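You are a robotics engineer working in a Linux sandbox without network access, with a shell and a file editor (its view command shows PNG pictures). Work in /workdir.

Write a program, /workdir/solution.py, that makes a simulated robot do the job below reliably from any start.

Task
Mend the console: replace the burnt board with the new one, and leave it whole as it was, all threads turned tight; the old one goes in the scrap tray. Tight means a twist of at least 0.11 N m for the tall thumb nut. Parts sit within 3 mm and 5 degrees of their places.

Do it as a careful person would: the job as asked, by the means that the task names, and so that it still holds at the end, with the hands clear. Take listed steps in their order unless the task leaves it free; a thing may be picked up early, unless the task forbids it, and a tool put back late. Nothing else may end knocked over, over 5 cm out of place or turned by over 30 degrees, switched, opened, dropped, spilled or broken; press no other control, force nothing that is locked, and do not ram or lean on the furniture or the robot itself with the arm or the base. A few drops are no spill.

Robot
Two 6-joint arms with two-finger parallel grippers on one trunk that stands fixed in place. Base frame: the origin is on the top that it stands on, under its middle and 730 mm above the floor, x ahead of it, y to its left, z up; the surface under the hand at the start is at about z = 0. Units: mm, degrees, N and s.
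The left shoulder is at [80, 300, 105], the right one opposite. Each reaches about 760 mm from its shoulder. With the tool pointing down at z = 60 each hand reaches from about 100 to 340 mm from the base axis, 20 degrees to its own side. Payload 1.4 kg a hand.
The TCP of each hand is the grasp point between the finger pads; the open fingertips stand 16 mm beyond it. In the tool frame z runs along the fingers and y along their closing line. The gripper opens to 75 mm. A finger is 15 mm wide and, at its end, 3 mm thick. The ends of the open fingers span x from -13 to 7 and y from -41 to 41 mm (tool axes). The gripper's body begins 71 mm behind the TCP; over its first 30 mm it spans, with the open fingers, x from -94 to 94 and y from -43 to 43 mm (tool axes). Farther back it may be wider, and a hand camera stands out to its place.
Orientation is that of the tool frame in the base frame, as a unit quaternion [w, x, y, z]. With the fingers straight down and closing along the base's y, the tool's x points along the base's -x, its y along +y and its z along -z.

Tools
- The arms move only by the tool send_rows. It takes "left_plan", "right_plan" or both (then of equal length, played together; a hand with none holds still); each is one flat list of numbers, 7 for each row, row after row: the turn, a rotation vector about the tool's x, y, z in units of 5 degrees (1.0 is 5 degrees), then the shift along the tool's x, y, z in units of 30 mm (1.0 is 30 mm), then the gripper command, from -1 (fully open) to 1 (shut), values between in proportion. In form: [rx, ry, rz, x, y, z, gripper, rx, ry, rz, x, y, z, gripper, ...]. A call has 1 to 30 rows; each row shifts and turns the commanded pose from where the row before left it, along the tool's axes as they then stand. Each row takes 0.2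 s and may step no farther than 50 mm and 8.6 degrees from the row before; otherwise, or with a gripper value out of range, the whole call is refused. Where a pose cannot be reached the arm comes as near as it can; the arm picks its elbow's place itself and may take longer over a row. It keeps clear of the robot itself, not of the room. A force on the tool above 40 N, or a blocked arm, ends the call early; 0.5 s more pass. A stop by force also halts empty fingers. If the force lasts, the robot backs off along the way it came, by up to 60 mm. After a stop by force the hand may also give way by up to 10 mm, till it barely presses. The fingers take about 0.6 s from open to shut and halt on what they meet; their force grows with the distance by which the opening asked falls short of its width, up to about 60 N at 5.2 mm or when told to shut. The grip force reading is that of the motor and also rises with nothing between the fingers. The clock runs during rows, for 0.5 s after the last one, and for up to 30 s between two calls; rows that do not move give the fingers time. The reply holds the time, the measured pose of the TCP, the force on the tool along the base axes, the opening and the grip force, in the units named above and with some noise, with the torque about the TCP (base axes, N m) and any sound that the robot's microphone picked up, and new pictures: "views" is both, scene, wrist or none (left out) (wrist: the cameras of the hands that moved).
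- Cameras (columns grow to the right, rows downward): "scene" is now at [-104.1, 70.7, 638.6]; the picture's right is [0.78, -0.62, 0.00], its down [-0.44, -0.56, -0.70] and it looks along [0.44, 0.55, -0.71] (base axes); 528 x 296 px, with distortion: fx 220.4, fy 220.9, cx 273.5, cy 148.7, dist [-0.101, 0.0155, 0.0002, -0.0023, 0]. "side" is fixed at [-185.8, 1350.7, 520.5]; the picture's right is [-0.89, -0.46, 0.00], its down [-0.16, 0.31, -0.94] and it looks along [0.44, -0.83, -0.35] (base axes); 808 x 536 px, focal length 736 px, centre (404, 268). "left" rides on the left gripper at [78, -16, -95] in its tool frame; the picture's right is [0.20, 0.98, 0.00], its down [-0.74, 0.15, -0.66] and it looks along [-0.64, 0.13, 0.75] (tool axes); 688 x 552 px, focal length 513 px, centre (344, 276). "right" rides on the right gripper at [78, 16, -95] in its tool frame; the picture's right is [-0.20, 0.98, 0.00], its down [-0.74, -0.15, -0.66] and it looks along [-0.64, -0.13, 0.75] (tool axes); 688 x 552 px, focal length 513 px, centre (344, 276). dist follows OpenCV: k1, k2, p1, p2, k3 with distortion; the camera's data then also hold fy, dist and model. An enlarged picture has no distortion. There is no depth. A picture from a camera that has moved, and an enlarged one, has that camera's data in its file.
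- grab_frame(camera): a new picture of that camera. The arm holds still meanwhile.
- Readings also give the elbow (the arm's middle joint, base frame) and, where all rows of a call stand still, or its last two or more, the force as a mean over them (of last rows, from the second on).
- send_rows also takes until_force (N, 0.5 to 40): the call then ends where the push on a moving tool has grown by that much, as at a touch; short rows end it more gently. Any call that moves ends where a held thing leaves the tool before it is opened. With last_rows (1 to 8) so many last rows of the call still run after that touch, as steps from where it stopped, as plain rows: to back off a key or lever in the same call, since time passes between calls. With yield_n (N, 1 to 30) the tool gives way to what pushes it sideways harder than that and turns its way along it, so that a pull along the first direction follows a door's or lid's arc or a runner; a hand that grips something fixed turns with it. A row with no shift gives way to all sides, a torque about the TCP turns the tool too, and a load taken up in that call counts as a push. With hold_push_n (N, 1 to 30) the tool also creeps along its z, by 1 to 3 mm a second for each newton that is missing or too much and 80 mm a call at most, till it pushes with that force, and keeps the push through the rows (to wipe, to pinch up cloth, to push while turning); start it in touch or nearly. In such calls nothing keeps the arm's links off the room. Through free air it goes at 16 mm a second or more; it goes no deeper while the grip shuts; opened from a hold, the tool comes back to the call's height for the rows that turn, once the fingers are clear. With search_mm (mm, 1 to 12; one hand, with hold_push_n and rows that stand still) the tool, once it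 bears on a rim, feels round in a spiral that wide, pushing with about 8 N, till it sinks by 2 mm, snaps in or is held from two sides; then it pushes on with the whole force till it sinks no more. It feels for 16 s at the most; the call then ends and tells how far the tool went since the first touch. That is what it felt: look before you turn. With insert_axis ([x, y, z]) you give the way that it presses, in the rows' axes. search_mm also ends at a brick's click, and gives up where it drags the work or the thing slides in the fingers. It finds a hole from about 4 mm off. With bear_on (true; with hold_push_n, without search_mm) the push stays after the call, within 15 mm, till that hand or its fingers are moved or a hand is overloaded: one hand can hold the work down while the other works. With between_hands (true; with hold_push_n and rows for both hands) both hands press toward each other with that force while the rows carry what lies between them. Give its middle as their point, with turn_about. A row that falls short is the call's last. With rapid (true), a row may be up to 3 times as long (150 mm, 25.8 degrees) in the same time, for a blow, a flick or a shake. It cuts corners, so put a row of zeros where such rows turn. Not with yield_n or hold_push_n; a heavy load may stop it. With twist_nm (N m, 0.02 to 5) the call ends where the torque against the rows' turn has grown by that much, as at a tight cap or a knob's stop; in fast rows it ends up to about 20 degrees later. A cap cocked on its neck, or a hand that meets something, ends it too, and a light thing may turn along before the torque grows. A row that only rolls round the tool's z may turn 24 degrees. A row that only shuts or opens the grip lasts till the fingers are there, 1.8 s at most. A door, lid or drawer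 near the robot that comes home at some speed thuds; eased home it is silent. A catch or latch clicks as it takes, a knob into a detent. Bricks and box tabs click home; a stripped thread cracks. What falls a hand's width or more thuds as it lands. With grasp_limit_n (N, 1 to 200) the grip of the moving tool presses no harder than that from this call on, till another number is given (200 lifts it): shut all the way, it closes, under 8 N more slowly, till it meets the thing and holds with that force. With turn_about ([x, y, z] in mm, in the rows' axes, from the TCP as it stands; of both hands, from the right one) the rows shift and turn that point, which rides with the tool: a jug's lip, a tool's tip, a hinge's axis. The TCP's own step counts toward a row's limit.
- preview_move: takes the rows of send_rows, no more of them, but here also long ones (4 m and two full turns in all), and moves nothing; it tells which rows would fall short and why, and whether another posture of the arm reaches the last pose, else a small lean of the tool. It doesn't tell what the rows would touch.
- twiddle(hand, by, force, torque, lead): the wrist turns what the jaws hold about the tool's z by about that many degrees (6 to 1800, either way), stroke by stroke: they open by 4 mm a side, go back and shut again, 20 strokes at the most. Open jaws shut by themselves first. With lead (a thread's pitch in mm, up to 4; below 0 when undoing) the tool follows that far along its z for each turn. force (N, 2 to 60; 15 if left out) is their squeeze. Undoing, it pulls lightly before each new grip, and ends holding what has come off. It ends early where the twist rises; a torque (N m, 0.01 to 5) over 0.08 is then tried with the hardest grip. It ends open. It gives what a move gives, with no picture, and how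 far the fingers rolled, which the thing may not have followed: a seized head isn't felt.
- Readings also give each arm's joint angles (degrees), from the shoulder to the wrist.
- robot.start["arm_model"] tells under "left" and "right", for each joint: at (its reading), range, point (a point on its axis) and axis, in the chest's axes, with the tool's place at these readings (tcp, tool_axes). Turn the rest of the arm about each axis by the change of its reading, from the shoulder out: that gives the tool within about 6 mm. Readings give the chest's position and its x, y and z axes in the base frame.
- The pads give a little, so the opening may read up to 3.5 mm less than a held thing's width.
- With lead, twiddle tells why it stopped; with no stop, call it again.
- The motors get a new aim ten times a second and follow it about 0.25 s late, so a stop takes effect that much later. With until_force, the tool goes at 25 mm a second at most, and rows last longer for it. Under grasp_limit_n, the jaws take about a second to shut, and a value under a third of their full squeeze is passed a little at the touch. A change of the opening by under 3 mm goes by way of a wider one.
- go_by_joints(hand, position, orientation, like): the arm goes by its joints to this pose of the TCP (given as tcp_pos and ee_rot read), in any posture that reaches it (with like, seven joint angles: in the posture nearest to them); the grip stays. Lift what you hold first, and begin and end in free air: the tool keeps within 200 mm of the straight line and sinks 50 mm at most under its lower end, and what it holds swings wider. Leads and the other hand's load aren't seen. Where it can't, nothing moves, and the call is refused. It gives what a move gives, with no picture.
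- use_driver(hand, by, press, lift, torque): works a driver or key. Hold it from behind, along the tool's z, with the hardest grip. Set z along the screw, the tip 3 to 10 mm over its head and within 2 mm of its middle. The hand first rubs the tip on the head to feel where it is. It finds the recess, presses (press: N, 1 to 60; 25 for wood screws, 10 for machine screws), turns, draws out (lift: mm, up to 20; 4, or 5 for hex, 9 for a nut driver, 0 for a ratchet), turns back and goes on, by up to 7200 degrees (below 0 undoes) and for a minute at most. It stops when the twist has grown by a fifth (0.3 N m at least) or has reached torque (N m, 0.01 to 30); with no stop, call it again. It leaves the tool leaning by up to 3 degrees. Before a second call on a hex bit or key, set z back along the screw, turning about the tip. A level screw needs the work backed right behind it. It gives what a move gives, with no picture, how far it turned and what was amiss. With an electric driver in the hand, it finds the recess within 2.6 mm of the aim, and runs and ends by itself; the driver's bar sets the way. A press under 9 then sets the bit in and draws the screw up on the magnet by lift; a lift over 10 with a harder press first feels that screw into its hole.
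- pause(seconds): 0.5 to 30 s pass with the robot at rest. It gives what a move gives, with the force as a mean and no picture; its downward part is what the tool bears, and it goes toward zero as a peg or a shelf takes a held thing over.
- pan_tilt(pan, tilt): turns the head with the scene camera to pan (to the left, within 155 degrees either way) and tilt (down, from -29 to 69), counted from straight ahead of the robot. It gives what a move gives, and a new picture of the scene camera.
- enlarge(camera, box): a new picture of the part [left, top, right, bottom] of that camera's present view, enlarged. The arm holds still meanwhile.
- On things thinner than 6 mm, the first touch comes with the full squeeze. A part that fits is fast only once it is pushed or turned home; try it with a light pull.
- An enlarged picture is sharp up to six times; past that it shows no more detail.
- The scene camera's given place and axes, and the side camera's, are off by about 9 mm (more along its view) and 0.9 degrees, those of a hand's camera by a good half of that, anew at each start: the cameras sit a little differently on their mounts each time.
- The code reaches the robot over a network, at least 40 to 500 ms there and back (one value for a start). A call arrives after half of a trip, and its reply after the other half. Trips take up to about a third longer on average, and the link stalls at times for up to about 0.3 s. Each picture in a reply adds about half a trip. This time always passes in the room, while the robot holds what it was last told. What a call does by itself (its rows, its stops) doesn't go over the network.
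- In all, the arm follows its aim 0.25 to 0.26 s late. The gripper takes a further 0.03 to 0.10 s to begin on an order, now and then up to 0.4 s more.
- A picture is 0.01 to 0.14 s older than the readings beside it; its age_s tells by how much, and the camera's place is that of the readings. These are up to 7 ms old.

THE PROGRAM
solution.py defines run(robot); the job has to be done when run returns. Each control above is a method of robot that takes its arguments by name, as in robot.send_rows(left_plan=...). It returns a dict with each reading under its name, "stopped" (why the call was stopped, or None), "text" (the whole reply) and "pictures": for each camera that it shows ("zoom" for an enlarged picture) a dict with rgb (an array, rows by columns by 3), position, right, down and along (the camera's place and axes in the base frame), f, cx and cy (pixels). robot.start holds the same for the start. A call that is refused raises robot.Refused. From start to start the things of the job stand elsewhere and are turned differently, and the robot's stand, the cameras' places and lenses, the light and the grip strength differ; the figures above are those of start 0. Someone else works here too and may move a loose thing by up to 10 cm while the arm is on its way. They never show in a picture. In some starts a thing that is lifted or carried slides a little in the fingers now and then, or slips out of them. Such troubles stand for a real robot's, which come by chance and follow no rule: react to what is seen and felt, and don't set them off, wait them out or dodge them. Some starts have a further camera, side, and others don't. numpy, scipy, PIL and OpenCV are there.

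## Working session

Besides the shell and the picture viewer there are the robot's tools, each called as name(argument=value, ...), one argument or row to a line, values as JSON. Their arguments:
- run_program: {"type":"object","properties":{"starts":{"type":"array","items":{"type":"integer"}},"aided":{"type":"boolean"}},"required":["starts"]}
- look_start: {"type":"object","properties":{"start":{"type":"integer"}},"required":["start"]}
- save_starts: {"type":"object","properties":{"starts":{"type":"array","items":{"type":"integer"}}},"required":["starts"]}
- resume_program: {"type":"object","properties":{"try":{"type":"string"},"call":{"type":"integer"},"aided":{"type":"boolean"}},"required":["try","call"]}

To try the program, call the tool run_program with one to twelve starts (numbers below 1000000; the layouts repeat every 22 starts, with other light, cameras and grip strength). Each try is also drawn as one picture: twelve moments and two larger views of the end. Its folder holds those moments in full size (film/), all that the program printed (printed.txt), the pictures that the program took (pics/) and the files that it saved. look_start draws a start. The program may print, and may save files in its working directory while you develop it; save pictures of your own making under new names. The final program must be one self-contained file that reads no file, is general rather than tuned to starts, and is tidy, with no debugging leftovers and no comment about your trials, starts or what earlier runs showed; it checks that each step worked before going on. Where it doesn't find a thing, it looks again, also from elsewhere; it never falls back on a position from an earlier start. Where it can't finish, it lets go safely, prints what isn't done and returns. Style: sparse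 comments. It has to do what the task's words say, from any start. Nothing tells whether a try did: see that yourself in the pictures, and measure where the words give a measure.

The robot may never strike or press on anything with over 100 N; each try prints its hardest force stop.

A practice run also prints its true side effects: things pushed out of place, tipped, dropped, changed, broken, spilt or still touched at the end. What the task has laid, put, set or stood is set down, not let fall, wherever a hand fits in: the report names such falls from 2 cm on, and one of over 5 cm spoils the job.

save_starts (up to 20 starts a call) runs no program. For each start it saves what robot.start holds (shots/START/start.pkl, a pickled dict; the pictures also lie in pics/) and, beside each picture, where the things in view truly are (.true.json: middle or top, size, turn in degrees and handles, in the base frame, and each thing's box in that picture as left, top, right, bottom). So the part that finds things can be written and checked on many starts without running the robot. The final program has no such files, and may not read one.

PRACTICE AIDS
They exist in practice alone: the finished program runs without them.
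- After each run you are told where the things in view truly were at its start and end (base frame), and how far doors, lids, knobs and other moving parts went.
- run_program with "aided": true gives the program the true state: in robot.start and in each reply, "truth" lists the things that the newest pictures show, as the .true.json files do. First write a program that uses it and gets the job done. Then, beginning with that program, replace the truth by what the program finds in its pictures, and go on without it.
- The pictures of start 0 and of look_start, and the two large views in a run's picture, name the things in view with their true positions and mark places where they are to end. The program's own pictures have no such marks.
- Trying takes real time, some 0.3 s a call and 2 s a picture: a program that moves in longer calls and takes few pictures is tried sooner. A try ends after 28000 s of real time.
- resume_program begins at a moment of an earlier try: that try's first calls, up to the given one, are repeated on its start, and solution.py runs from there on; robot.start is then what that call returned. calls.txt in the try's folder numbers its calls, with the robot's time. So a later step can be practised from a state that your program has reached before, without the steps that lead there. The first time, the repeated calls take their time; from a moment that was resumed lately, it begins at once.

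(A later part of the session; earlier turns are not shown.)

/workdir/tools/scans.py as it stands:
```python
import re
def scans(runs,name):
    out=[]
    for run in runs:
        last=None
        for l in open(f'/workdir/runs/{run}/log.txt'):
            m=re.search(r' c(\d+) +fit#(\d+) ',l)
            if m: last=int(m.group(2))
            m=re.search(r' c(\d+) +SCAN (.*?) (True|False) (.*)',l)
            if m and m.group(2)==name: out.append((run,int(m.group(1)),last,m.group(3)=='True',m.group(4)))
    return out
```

```bash
cd /workdir && cat src/55_hands.py
```

```text
# Handling

Hold = namedtuple('Hold', 'grasp width proper')


def pinched(points, margin):
    """Those of the points, given in the tool's frame, that lie between the fingers with this margin."""
    x, _, z = points.T
    return points[(z < 16 - margin) & (x < 7 - margin) & (x > margin - 5.3 - 0.82 * (16 - z))]


class Handler(Bench):
    """Picks things up, sets them down and fits them into the console."""

    def flips(self, arm, thing, *poses):
        """The ways round in which the hand can hold a thing properly at all these poses, the easiest first."""
        options = []
        for flip in thing.flips:
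            grasps = [pose @ thing.grasp(flip) for pose in poses]
            room = 5 if thing.seated else min(self.clearance(grasps[0], thing, thing.width), 5)
            if (room > -1.5 or not thing.askew) and all(self.fits(arm, thing, grasp) for grasp in grasps):
                options.append((max(abs(arm.roll(grasp)) for grasp in grasps) - 50 * room, flip))
        return [flip for _, flip in sorted(options)]

    def pinches(self, thing, lean):
        """Holds on a thing that lies anyhow, with their costs; a hand that leans toward the thing's top helps to right it."""
        shape = thing.shape
        for anchor in apply(thing.pose, self.random.uniform(shape.corners.min(0), shape.corners.max(0), (2000, 3))):
            bearing, side = self.random.uniform(0, 360), self.random.choice([-1, 1])
            grasp = inv(thing.pose) @ at(*anchor, bearing) @ tipped(side * lean) @ at(z=10) @ DOWN
            points = apply(inv(grasp), shape.wire)
            sure, maybe = pinched(points, 3), pinched(points, -2.5)
            width = np.ptp(sure[:, 1]) if len(sure) else 0
            if 9 < width < 63 and np.ptp(maybe[:, 1]) < width + 2.5:
                low, high = (sure[side * sure[:, 1] > (side * sure[:, 1]).max() - 0.5] for side in (-1, 1))
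                skew = norm(low[:, None, ::2] - high[:, ::2], axis=2).min() / width
                grasp = grasp @ at(y=(low[0, 1] + high[0, 1]) / 2)
                cost = 80 * skew + 6 * (np.ptp(maybe[:, 1]) - width) + 0.6 * norm(apply(grasp, [0, 0, 10]) - shape.middle)
                yield cost + 0.25 * lean + (thing is not self.old) * max(tilt_of(grasp @ DOWN) - 42, 0), Hold(grasp, width, False)

    def pinch(self, arm, thing):
        leans = (0, 0, 0) if thing is self.nut and self.base.covers(thing.middle, 15) else (0, 22, 30, 37)
        options = [(cost + 8 * max(2.5 - self.clearance(thing.pose @ hold.grasp, thing, hold.width), 0), hold)
                   for lean in leans for cost, hold in sorted(self.pinches(thing, lean), key=itemgetter(0))[:120]]
        return next((hold for _, hold in sorted(options, key=itemgetter(0)) if self.fits(arm, thing, thing.pose @ hold.grasp)), None)

    def choose(self, arm, thing, *later, anyhow=False):
        flips = self.flips(arm, thing, thing.pose, *later)
        if flips:
            return Hold(thing.grasp(flips[0]), thing.width, True)
        return self.pinch(arm, thing) if anyhow and thing.askew else None

    def clasp(self, arm, thing, hold):
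        """Shuts the fingers, which centres the thing between them; tells whether they hold it."""
        off = twist(untwist(inv(thing.pose @ hold.grasp) @ arm.tool) * [1, 0, 1, 0, 1, 0])
        arm.grip(0, thing.squeeze)
        thing.confirmed = False
        if abs(arm.gap - hold.width) < (3 if hold.proper else 5):
            arm.held, arm.least_gap, thing.askew = thing, hold.width - 5 if hold.proper else 5, not hold.proper
            arm.in_hand = inv((thing.grasp(0) if thing.round and hold.proper else hold.grasp) @ off)
        else:
            arm.grip(hold.width + thing.play)
            arm.go(raised(arm.tool, 30), step=8)
        return arm.held is thing

    def take(self, arm, thing, hold):
        """One try at closing the fingers on a thing; it ends early if the thing isn't where it was expected."""
        def grasp(height=0):
            return raised(thing.pose @ hold.grasp, height)

        arm.opening = 75 if thing.height > 30 or hold.width > 30 else 50
        if not self.sighted(arm, thing, grasp(42)):
            return False
        arm.opening = min(hold.width + thing.play, 75)
        arm.go(grasp(16), step=8)
        arm.settle(grasp(16), 1.5)
        moved = self.see(arm, self.landmark(thing))
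        if thing.confirmed if moved is None else moved < 6:
            for _ in range(2):
                arm.go(grasp(), step=4)
                if arm.tool[2, 3] < grasp(7)[2, 3]:
                    arm.settle(grasp(), 1.2, 3)
                    return self.clasp(arm, thing, hold)
                arm.relax()
                arm.grip(hold.width + 5)
            thing.askew, thing.confirmed = not thing.seated, False
            arm.go(grasp(42), step=8)
            self.hunt(arm, self.landmark(thing))
        else:
            arm.go(raised(arm.tool, 26))
        return False

    def grab(self, thing, *later, anyhow=False):
        """Takes a thing in the left hand so that it can go to the later poses; if need be it is first righted or brought nearer."""
        for tries in range(12):
            if thing.lost or tries % 4 == 3 and thing is self.old and thing.seated:
                self.recover(self.left, thing)
            hold = self.choose(self.left, thing, *later, anyhow=anyhow)
            if not hold:
                self.bring(thing)
            elif self.take(self.left, thing, hold):
                return
        raise Trouble(f'the fingers do not get hold of the {thing.name}')

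    def bring(self, thing):
        for arm in (self.left, self.right):
            hold = None if thing.seated else self.choose(arm, thing, anyhow=True)
            if hold:
                break
        else:
            raise Trouble(f'the {thing.name} is out of reach')
        if arm is self.right:
            self.rest(self.left)
        if arm.mount is None:
            arm.calibrate()
        if self.take(arm, thing, hold):
            self.lift(arm)
            self.put_aside(arm)
        if arm is self.right:
            self.rest(arm)

    def lift(self, arm):
        """Draws the held thing straight up, pulling harder step by step if it sticks."""
        thing, start = arm.held, arm.tool
        for pull in (8, 16, 24, 32, 42):
            arm.go(raised(start, pull), step=4, learn=0)
            if arm.tool[2, 3] - start[2, 3] > 5:
                break
        else:
            raise Trouble(f'the {thing.name} does not come loose')
        loose, thing.seated = not thing.seated, False
        arm.go(raised(start, max(12 if loose else 12 + thing.entry, arm.tool[2, 3] - start[2, 3] + 4)), step=5)
        if loose and pull > 8 and arm.force[2] < -6:
            arm.go(start, step=4, learn=0)
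            self.release(arm)
            thing.lost = True
            raise Trouble(f'something else comes up with the {thing.name}')

    def release(self, arm):
        thing = arm.held
        pose = arm.tool @ arm.in_hand
        thing.pose = self.seat_of(thing) if thing.seated else pose if thing.askew else level(pose)
        arm.relax()
        arm.held = None
        arm.grip(arm.gap + 17)
        arm.go(raised(arm.tool, 34), step=8)

    def set_down(self, arm, pose):
        """Lowers the held thing until it is borne, and lets go; tells whether the place was clear for that."""
        thing = arm.held
        self.travel(arm, raised(pose @ inv(arm.in_hand), thing.berth))
        doubt = 10 if self.see_held(arm, arm.look()) else max(thing.slack, 10)
        goal = pose @ inv(arm.in_hand)
        if tilt_of(goal @ DOWN) > 15 and not self.fits(arm, thing, goal):
            return False
        arm.go(raised(goal, doubt + 1), step=5)
        above = arm.touch(goal, 18)
        if above is None or above > doubt:
            arm.go(raised(goal, 30 + doubt), step=8)
            return False
        self.release(arm)
        toppling, thing.askew = thing.askew, thing is self.shell
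        if toppling or self.see(arm, thing) is None:
            thing.lost = True
            self.recover(arm, thing)
        return True

    def righted(self, arm, lean):
        """The held thing lying on the origin, as upright as it gets with the hand leaning by this much."""
        hand = inv(arm.in_hand) @ DOWN
        return arm.held.resting(tipped(-max(tilt_of(hand) - lean, 0), leaning_of(hand)))

    def suits(self, arm, pose):
        """Whether the held thing can be laid there, and taken up again by the left hand."""
        thing, spare = arm.held, 15
        if not self.fits(arm, thing, pose @ inv(arm.in_hand), 45, spare):
            return False
        if tilt_of(pose) > 12:
            again = at(*apply(pose, thing.shape.middle), leaning_of(pose)) @ tipped(33)
            return any(self.fits(self.left, thing, again @ at(z=10, yaw=flip) @ DOWN, spare=spare) for flip in (0, 180))
        seats = [] if thing is self.nut else [self.seat_of(thing)]
        farther = at(yaw=self.left.polar(pose)[1])[:3, 0] * (35 if arm is self.right else 0)
        return all(self.flips(self.left, thing, at(*farther) @ level(pose) @ at(yaw=turn), *seats) for turn in (-12, 12))

    def clear_place(self, arm):
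        for lean in (42, 32, 18, 0):
            lie = self.righted(arm, lean)
            if arm.held is self.nut and lean and tilt_of(lie) > 18:
                continue
            spot = self.free_spot(arm.held, arm.tool @ arm.in_hand @ inv(lie), lambda spot: self.suits(arm, spot @ lie))
            if spot is not None:
                return spot @ lie
        raise Trouble(f'there is no room for the {arm.held.name}')

    def put_aside(self, arm):
        thing = arm.held
        for _ in range(3):
            pose = self.clear_place(arm)
            if self.set_down(arm, pose):
                thing.spot = None
                return
            blocked = Thing('obstacle', thing.shape)
            blocked.pose = pose
            self.things.append(blocked)
        raise Trouble(f'there is no clear place for the {thing.name}')

    def look_at_seat(self, arm, thing):
        """Finds out whether a thing that is about where it belongs sits there."""
        pose, seat, thing.askew, off = thing.pose, self.seat_of(thing), False, None
        flips = self.flips(arm, thing, seat) if norm((pose - seat)[:2, 3]) < 12 and tilt_of(pose) < 20 else []
        if flips:
            self.travel(arm, raised(seat @ thing.grasp(flips[0]), 45))
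            off = self.misfit(arm, thing)
        thing.seated = off is not None and all(abs(off) < [3, 3, 6, 4, 4, 5])
        thing.pose, thing.askew = (self.seat_of(thing), False) if thing.seated else (pose, True)

    def recover(self, arm, thing):
        """Finds a thing that has fallen or been jogged, on its seat or anywhere round about."""
        thing.lost = True
        if arm.tool[2, 3] < 110:
            arm.go(raised(arm.tool, 25), step=8)
        arm.grip(60)
        self.look_at_seat(arm, thing)
        if not thing.seated:
            thing.pose = at(*thing.middle[:2], MAT_TOP, yaw_of(thing.pose))
            self.hunt(arm, thing)
            self.look_at_seat(arm, thing)
        thing.lost = False

    def regroup(self):
        """After trouble: sets down what the hands hold and finds what has fallen."""
        for arm in (self.right, self.left):
            if arm.held and arm.held.seated:
                self.release(arm)
            elif arm.held:
                self.put_aside(arm)
            for thing in self.things:
                doubtful = thing.lost or thing in (self.old, self.new) and thing.seated and not self.nut.seated
                if doubtful and (arm is self.left or self.left.polar(thing.pose)[0] > 430) and arm.mount is not None:
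                    with suppress(Trouble):
                        self.recover(arm, thing)
        self.rest(self.right)

    def above_seat(self, height, x=0.0, y=0.0):
        """The tool's pose that brings the held thing's foot there, even where the tool has to lean."""
        arm = self.left
        foot = self.seat_of(arm.held) @ at(x, y, height)
        reached = arm.bent(arm.fk(arm.posture(foot @ inv(arm.in_hand)))) @ arm.in_hand
        return at(*(foot - reached)[:3, 3]) @ foot @ inv(arm.in_hand)

    def feel_in(self, home):
        """Lines the held thing up above its seat and feels it in; home() takes it the rest of the way and tells whether it went."""
        arm, thing = self.left, self.left.held
        entry = thing.entry

        def off():
            return untwist(inv(self.seat_of(thing)) @ arm.tool @ arm.in_hand)

        for height in (14, 8, 4, 3, 3, 3, 3):
            arm.go(self.above_seat(entry + height), step=4 if height < 10 else 10)
            if thing is self.shell:
                self.see_held(arm, arm.look())
            else:
                self.see(arm, self.landmark(self.base))
            if height < 5 and norm(off()[:2]) < 0.7 + 0.006 * thing.radius and abs(off()[5]) < 1:
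                break
        arm.go(self.above_seat(entry - 4), step=2, learn=0, rest=2)
        for quarter in range(10):
            if off()[2] < entry - 1.5:
                break
            ways, radius = np.radians(90 * quarter + np.array([30, 60, 90])), 1.2 + 0.3 * quarter
            arm.go(*[self.above_seat(entry - 4, radius * np.cos(way), radius * np.sin(way)) for way in ways], step=2, learn=0)
        if (off()[2] < entry - 1.5 or thing in (self.shell, self.nut)) and home():
            return True
        arm.go(raised(arm.tool, entry + 5 - off()[2]), step=4, learn=0)
        return False

    def insert(self, home):
        thing = self.left.held
        for _ in range(6):
            self.find(self.left, self.landmark(self.base), lambda: self.above_seat(thing.entry + max(20, thing.slack)))
            if tilt_of(self.above_seat(0) @ DOWN) > 15:
                raise Trouble(f'the {thing.name} has swung round in the fingers')
            if self.feel_in(home):
                return
        raise Trouble(f'the {thing.name} does not go into its place')
```

```bash
cd /workdir && cat src/60_job.py
```

```text
# The job

SWING = 102
THREAD = 4.2
TWIST = 0.17
SHELL_SHIFTS = [(0, 0), (2.5, 0), (-2.5, 0), (0, 2.5), (0, -2.5), (3, 3), (-3, -3), (3, -3), (-3, 3)]


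class Repair(Handler):
    parallax = np.zeros(3)

    def survey(self):
        arm, shell, points = self.left, self.shell, [(300, 20), (300, 420)]
        arm.calibrate()
        self.search([shell], points)
        guess = shell.pose
        self.hunt(arm, shell)
        error = (shell.pose - guess)[:2, 3]
        if norm(error) < 50:
            self.head_error = at(*error) @ self.head_error
        for seen in self.grounds.values():
            seen[:] = False
        self.search([self.new, self.tray], points)
        self.glance(120, 120)
        self.outline_mat()
        shell.spot = self.free_spot(shell, shell.pose, lambda pose: self.flips(arm, shell, raised(pose, 20), shell.pose))

    def set_aside(self, thing):
        self.grab(thing, anyhow=True)
        self.lift(self.left)
        self.put_aside(self.left)

    def face_nut(self, roll):
        """Takes the nut's seat, which is at the top of the thread, to be turned so that the hand holds it at this roll."""
        nut = self.nut
        nut.seat = at(*nut.seat[:3, 3], self.left.polar(self.seat_of(nut))[1] + roll - yaw_of(self.base.pose))
        self.move(self.base, self.base.pose)

    def stroke(self, axis, angle, rise=0.0, **options):
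        """Turns the held nut about the upright axis of a pose."""
        arm, count = self.left, int(abs(angle) / 7.5) + 1
        now = inv(axis) @ arm.tool @ arm.in_hand
        start = at(z=now[2, 3], yaw=yaw_of(now)) @ inv(arm.in_hand)
        path = [arm.posture(axis @ at(z=share * rise, yaw=share * angle) @ start) for share in np.arange(1, count + 1) / count]
        return arm.follow(path, learn=0, **options)

    def regrip(self, roll):
        """Lets go of the nut on its stud, swings back and takes it again."""
        arm, nut = self.left, self.nut
        self.face_nut(roll)
        arm.relax()
        arm.held = None
        arm.grip(38)
        arm.go(raised(arm.tool, 8), step=8, learn=0)
        path = arm.line([raised(nut.pose @ nut.grasp(0), 8)], turn=18)
        arm.follow(path + path[-1:], rapid=True, learn=0)
        moved = self.see(arm, self.base)
        if moved is not None and moved < 8:
            self.face_nut(roll)
            arm.go(nut.pose @ nut.grasp(0), step=4)
            arm.settle(nut.pose @ nut.grasp(0), 1.3, 3)
            if self.clasp(arm, nut, Hold(nut.grasp(0), nut.width, True)):
                return
        arm.go(raised(arm.tool, 25), step=8)
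        self.grab(nut)

    def nut_comes_off(self):
        arm = self.left
        rise = -arm.push(-7)
        if rise > 2 or arm.force[2] > -4:
            rise -= arm.push(-7)
        return rise > 6

    def unscrew(self):
        arm, nut = self.left, self.nut
        if not nut.seated:
            # Dropped into the console, it is easier to see and to take once the burnt board is out
            if not nut.lost and (self.old.covers(nut.middle, -2) or not self.base.covers(nut.middle, 15)):
                self.set_aside(nut)
            return
        self.face_nut(-SWING)
        self.grab(nut)
        for _ in range(30):
            self.stroke(level(arm.tool @ arm.in_hand), SWING - arm.roll(arm.tool), 2.5)
            if self.nut_comes_off():
                nut.seated = False
                return self.put_aside(arm)
            self.regrip(-SWING)
        raise Trouble('the thumb nut does not come off')

    def place_in_tray(self):
        """A pose for the burnt board in the tray, as near its middle as the hand can get."""
        arm, tray, lie = self.left, self.tray, self.righted(self.left, 15)
        outward = at(yaw=arm.polar(tray.pose)[1])[:3, 0]
        for shift in (0, 12, 20):
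            poses = [at(*tray.pose[:3, 3] + shift * outward + 4 * UP, yaw_of(tray.pose) + turn) for turn in range(0, 360, 30)]
            poses.sort(key=lambda pose: abs(arm.roll(pose @ lie @ inv(arm.in_hand))) + 200 * abs((inv(tray.pose) @ pose)[0, 1]))
            for pose in poses @ lie:
                if tray.covers(apply(pose, self.old.bulk), -9).all() and arm.reaches(pose @ inv(arm.in_hand)):
                    return pose
        raise Trouble('the scrap tray is out of reach')

    def scrapped(self):
        return not self.old.lost and self.tray.covers(self.old.middle, -15) and self.old.middle[2] < MAT_TOP + 21

    def scrap(self):
        arm, old, tray = self.left, self.old, self.tray
        self.hunt(arm, tray)
        if self.scrapped():
            return
        self.grab(old, anyhow=True)
        self.lift(arm)
        self.find(arm, tray, lambda: raised(self.place_in_tray() @ inv(arm.in_hand), 36))
        if not self.set_down(arm, self.place_in_tray()) or not self.scrapped():
            raise Trouble('the burnt board does not lie in the tray')

    def fetch(self, thing):
        self.grab(thing, self.seat_of(thing))
        self.lift(self.left)

    def press(self, depth):
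        """Sinks the held thing onto its seat and presses; tells how far above the seat it stays."""
        arm = self.left
        goal = self.seat_of(arm.held) @ inv(arm.in_hand)
        arm.go(raised(goal, -depth), step=2, learn=0, rest=3)
        return arm.tool[2, 3] - goal[2, 3]

    def snaps(self):
        self.left.sound = ''
        for depth in (18, 26):
            if self.press(depth) < 5 and 'snap' in self.left.sound:
                return True
        return False

    def check(self, thing, within, sunk=0.0):
        """Lets go of a part that has gone in, and sees that it sits right."""
        arm = self.left
        thing.seated = True
        self.release(arm)
        for _ in range(3):
            off = self.misfit(arm, thing, sunk)
            if off is not None and (abs(off) < within).all():
                return
            arm.go(raised(arm.tool @ at(12), 8))
        thing.seated, thing.lost = False, True
        raise Trouble(f'the {thing.name} does not sit right')

    def clear_console(self):
        """Takes the nut out of the console if it has dropped in there."""
        if self.nut.lost or self.base.covers(self.nut.middle, 15):
            self.recover(self.left, self.nut)
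            if not self.nut.seated and self.base.covers(self.nut.middle, 15):
                self.set_aside(self.nut)
                if self.new.seated:
                    self.recover(self.left, self.new)

    def fit_board(self):
        self.clear_console()
        self.fetch(self.new)
        self.insert(lambda: self.press(4) < 2.5)
        self.check(self.new, [2, 2, 2.5, 3, 3, 3])

    def nut_catches(self):
        arm = self.left
        arm.push(3)
        self.stroke(level(arm.tool @ arm.in_hand), -SWING - arm.roll(arm.tool), -4, rest=2, twist_nm=0.1)
        return not self.nut_comes_off()

    def tighten(self, idle):
        """One stroke on the nut; tells whether it has got tight. idle gathers the torque that the wrist reads by itself."""
        arm = self.left
        arm.push(3)
        axis = level(arm.tool @ arm.in_hand)
        stopped = self.stroke(axis, -SWING - arm.roll(arm.tool), -4, rest=2, twist_nm=0.1)
        if not stopped and len(idle) < 7:
            idle.append(arm.torque)
        elif stopped or arm.torque > np.median(idle) + 0.1:
            twists = [0, 0]
            while arm.roll(arm.tool) > -SWING - 5 and len(twists) < 60:
                self.stroke(axis, -5, rest=2)
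                twists.append(arm.torque - np.median(idle))
                if np.mean(twists[-3:]) > TWIST:
                    return True
        return False

    def start_nut(self):
        nut = self.nut
        if not self.new.seated:
            self.fit_board()
        self.grab(nut)
        self.lift(self.left)
        self.face_nut(SWING)
        self.insert(self.nut_catches)
        nut.seated = True
        self.regrip(SWING)

    def fasten(self):
        arm, nut = self.left, self.nut
        if not nut.seated:
            self.clear_console()
        if nut.seated:
            self.face_nut(SWING)
            self.grab(nut)
        else:
            self.start_nut()
        idle = [0.05]
        for _ in range(25):
            if self.tighten(idle):
                return self.check(nut, [3, 3, 2.2, 3, 3, 180], THREAD)
            self.regrip(SWING)
        raise Trouble('the thumb nut does not get tight')

    def close_shell(self):
        """The shell hides the base, so the empty hand first measures the base from the very pose that it will come back to."""
        arm, shell, base = self.left, self.shell, self.base
        if shell.covers(apply(base.pose, base.bulk), 0).any():
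            self.set_aside(shell)
        flips = self.flips(arm, shell, shell.pose, self.seat_of(shell)) or self.flips(arm, shell, self.seat_of(shell)) or [0]
        arm.opening = 75
        self.find(arm, base, lambda: raised(self.seat_of(shell) @ shell.grasp(flips[0]), 15))
        arm.go(raised(self.seat_of(shell) @ shell.grasp(flips[0]), 4), step=5)
        self.see(arm, base)
        known, bend = base.pose, arm.bend
        self.fetch(shell)
        self.find(arm, base, lambda: self.above_seat(64, y=-90))
        before, self.parallax = self.parallax, gap_between(known, base.pose)[[0, 1, 5]]
        if norm(self.parallax) > 11 and norm(self.parallax - before) > 5:
            raise Trouble('the console has been moved')
        arm.bend = bend
        self.move(base, known)
        self.travel(arm, self.above_seat(20))
        for shift in SHELL_SHIFTS:
            self.move(base, known @ at(*shift))
            if self.feel_in(self.snaps):
                return self.check(shell, [10, 10, 4, 3, 3, 4])
        raise Trouble('the top shell does not snap on')

    def insert_cartridge(self):
        self.fetch(self.cartridge)
        self.insert(self.snaps)
        self.check(self.cartridge, [3, 3, 2.5, 4, 4, 4])

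    def steps(self):
        return [
            ('find the parts', self.survey),
            ('take the cartridge out', lambda: self.set_aside(self.cartridge)),
            ('take the top shell off', lambda: self.set_aside(self.shell)),
            ('undo the thumb nut', self.unscrew),
            ('put the burnt board in the scrap tray', self.scrap),
            ('fit the new board', self.fit_board),
            ('turn the thumb nut tight', self.fasten),
            ('put the top shell on', self.close_shell),
            ('put the cartridge in', self.insert_cartridge),
            ('take the hands away', lambda: self.rest(self.left)),
        ]

    def attempt(self, step):
        """Does a step, beginning it again after trouble; gives the last trouble if it doesn't succeed."""
        trouble = None
        for _ in range(6):
            try:
                if trouble:
                    self.regroup()
                step()
                return None
            except (Trouble, self.robot.Refused) as error:
                trouble = error
        return trouble

    def give_up(self):
        for arm in (self.right, self.left):
            with suppress(Trouble, self.robot.Refused):
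                if arm.held and not arm.held.seated:
                    self.put_aside(arm)
            with suppress(Trouble, self.robot.Refused):
                if arm.held:
                    arm.touch(arm.tool, 150)
                    self.release(arm)
                self.rest(arm)


def run(robot):
    job = Repair(robot)
    steps = job.steps()
    for number, (_, step) in enumerate(steps):
        trouble = job.attempt(step)
        if trouble:
            job.give_up()
            print(f'Stopped because {trouble}. Not done: {"; ".join(name for name, _ in steps[number:])}.')
            return
```

```bash
cd /workdir && cat /tmp/t17.py; cat tools/offline.py
```

```text
exec(open('/workdir/tools/offline.py').read())
from multiprocessing import Pool
def holes(view,count=5):
    light=cv2.GaussianBlur(view.features[...,0],(0,0),1.2)
    ways=np.radians(np.arange(0,360,45))
    rim=np.min([np.roll(light,(round(9*np.sin(w)),round(9*np.cos(w))),(0,1)) for w in ways],0)
    strength=(rim-light)*(view.blurred('amber',21)>0.35)*~view.hidden
    peaks=np.argwhere((strength>0.08)&(strength==cv2.dilate(strength,np.ones((15,15)))))
    return peaks[np.argsort(-strength[tuple(peaks.T)])][:count,::-1].astype(float),strength
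def leaning(view):
    shape=nut_shape('on its head'); out=[]
    px,st=holes(view)
    for p,place in zip(px,view.on_level(px,30)):
        eye=(view.pose[:3,3]-place)/norm(view.pose[:3,3]-place); opts=[]
        for tilt in range(15,180,20):
            for way in np.arange(0,360,22/np.sin(np.radians(tilt))):
                turn=tipped(tilt,way); facing=turn[:3,2]@eye
                if abs(facing)>0.4:
                    pose=inv(view.pose)@at(*place)@turn@at(z=-22*(facing>0))
                    opts.append((resemblance(view,[(shape,pose)]),pose))
        for r,pose in sorted(opts,key=itemgetter(0),reverse=True)[:14]:
            q,share=fit_edges(view,[(shape,pose)],np.array([8,8,8,12,12,.1]),reaches=(6,4,3))
            n=len(visible_edges(view,[(shape,q)])[0])
            out.append((share,resemblance(view,[(shape,q)]),n,q,st[int(p[1]),int(p[0])]))
    return sorted(out,key=itemgetter(0),reverse=True)
def one(a):
    run,c,k,ok,txt=a; v,d=case(run,k); t=time.time(); o=leaning(v)
    return a,o[:30],time.time()-t
if __name__=='__main__':
    S=[]
    for run,lo,hi in (('030_start190',185,340),('030_start183',169,365),('029_start178',171,175),('029_start181',168,215),('029_start171',786,790),('029_start171',939,965),('029_start175',172,184),('030_start186',260,268),('030_start191',263,273)):
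        S+=[s for s in scans([run],'thumb nut') if lo<=s[1]<=hi]
    print(len(S))
    R=Pool(2).map(one,S); pickle.dump(R,open('/tmp/lean.pkl','wb'))
    for (run,c,k,ok,txt),o,t in R:
        v,d=case(run,k)
        print(run[-3:],c,ok,txt[:32],f'{t:.1f}s',*[f'| {s:.2f} r{r:.2f} n{n} h{h:.2f} t{tilt_of(v.pose@q):.0f} d{leaning_of(v.pose@q):.0f} {apply(v.pose@q,[0,0,11]).round()}' for s,r,n,q,h in o[:2]])
exec(open('/workdir/tools/dev.py').read())
import re,time
from scans import scans
class FakeRobot:
    class Refused(Exception): pass
    def preview_move(s,**k): return {'text':''}
def job_at(run,call):
    """The job as it stood at the start of the step in which this call fell"""
    step=[int(m.group(2)) for l in open(f'/workdir/runs/{run}/log.txt') for m in [re.search(r' c(\d+) STEP (\d+)',l)] if m and int(m.group(1))<call][-1]
    arms,th,rest,_,st=pickle.load(open(f'/workdir/runs/{run}/state{step}.pkl','rb')); r=FakeRobot(); r.start=st; job=Repair(r); rest.pop('random',0); job.__dict__.update(rest)
    for t in job.things: t.__dict__.update({k:v for k,v in th[t.name].items() if k not in('angle','lean')})
    for a in (job.left,job.right): a.__dict__.update(arms[a.hand]); a.held=None
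    return job
def stand(job,view):
    L=job.left; L.bend=np.zeros(3); L.reading=view.pose@inv(L.mount); L.look=lambda:view
def rescan(run,c,k,name):
    job=job_at(run,c); v,d=case(run,k); stand(job,v); t=next(t for t in job.things if t.name==name)
    t.pose=level(v.pose@d['placed'][0][1]); t.pose[2,3]=6; t.seated=False; t.lost=t.askew=True
    return job,t,v,job.scan(job.left,t)
```

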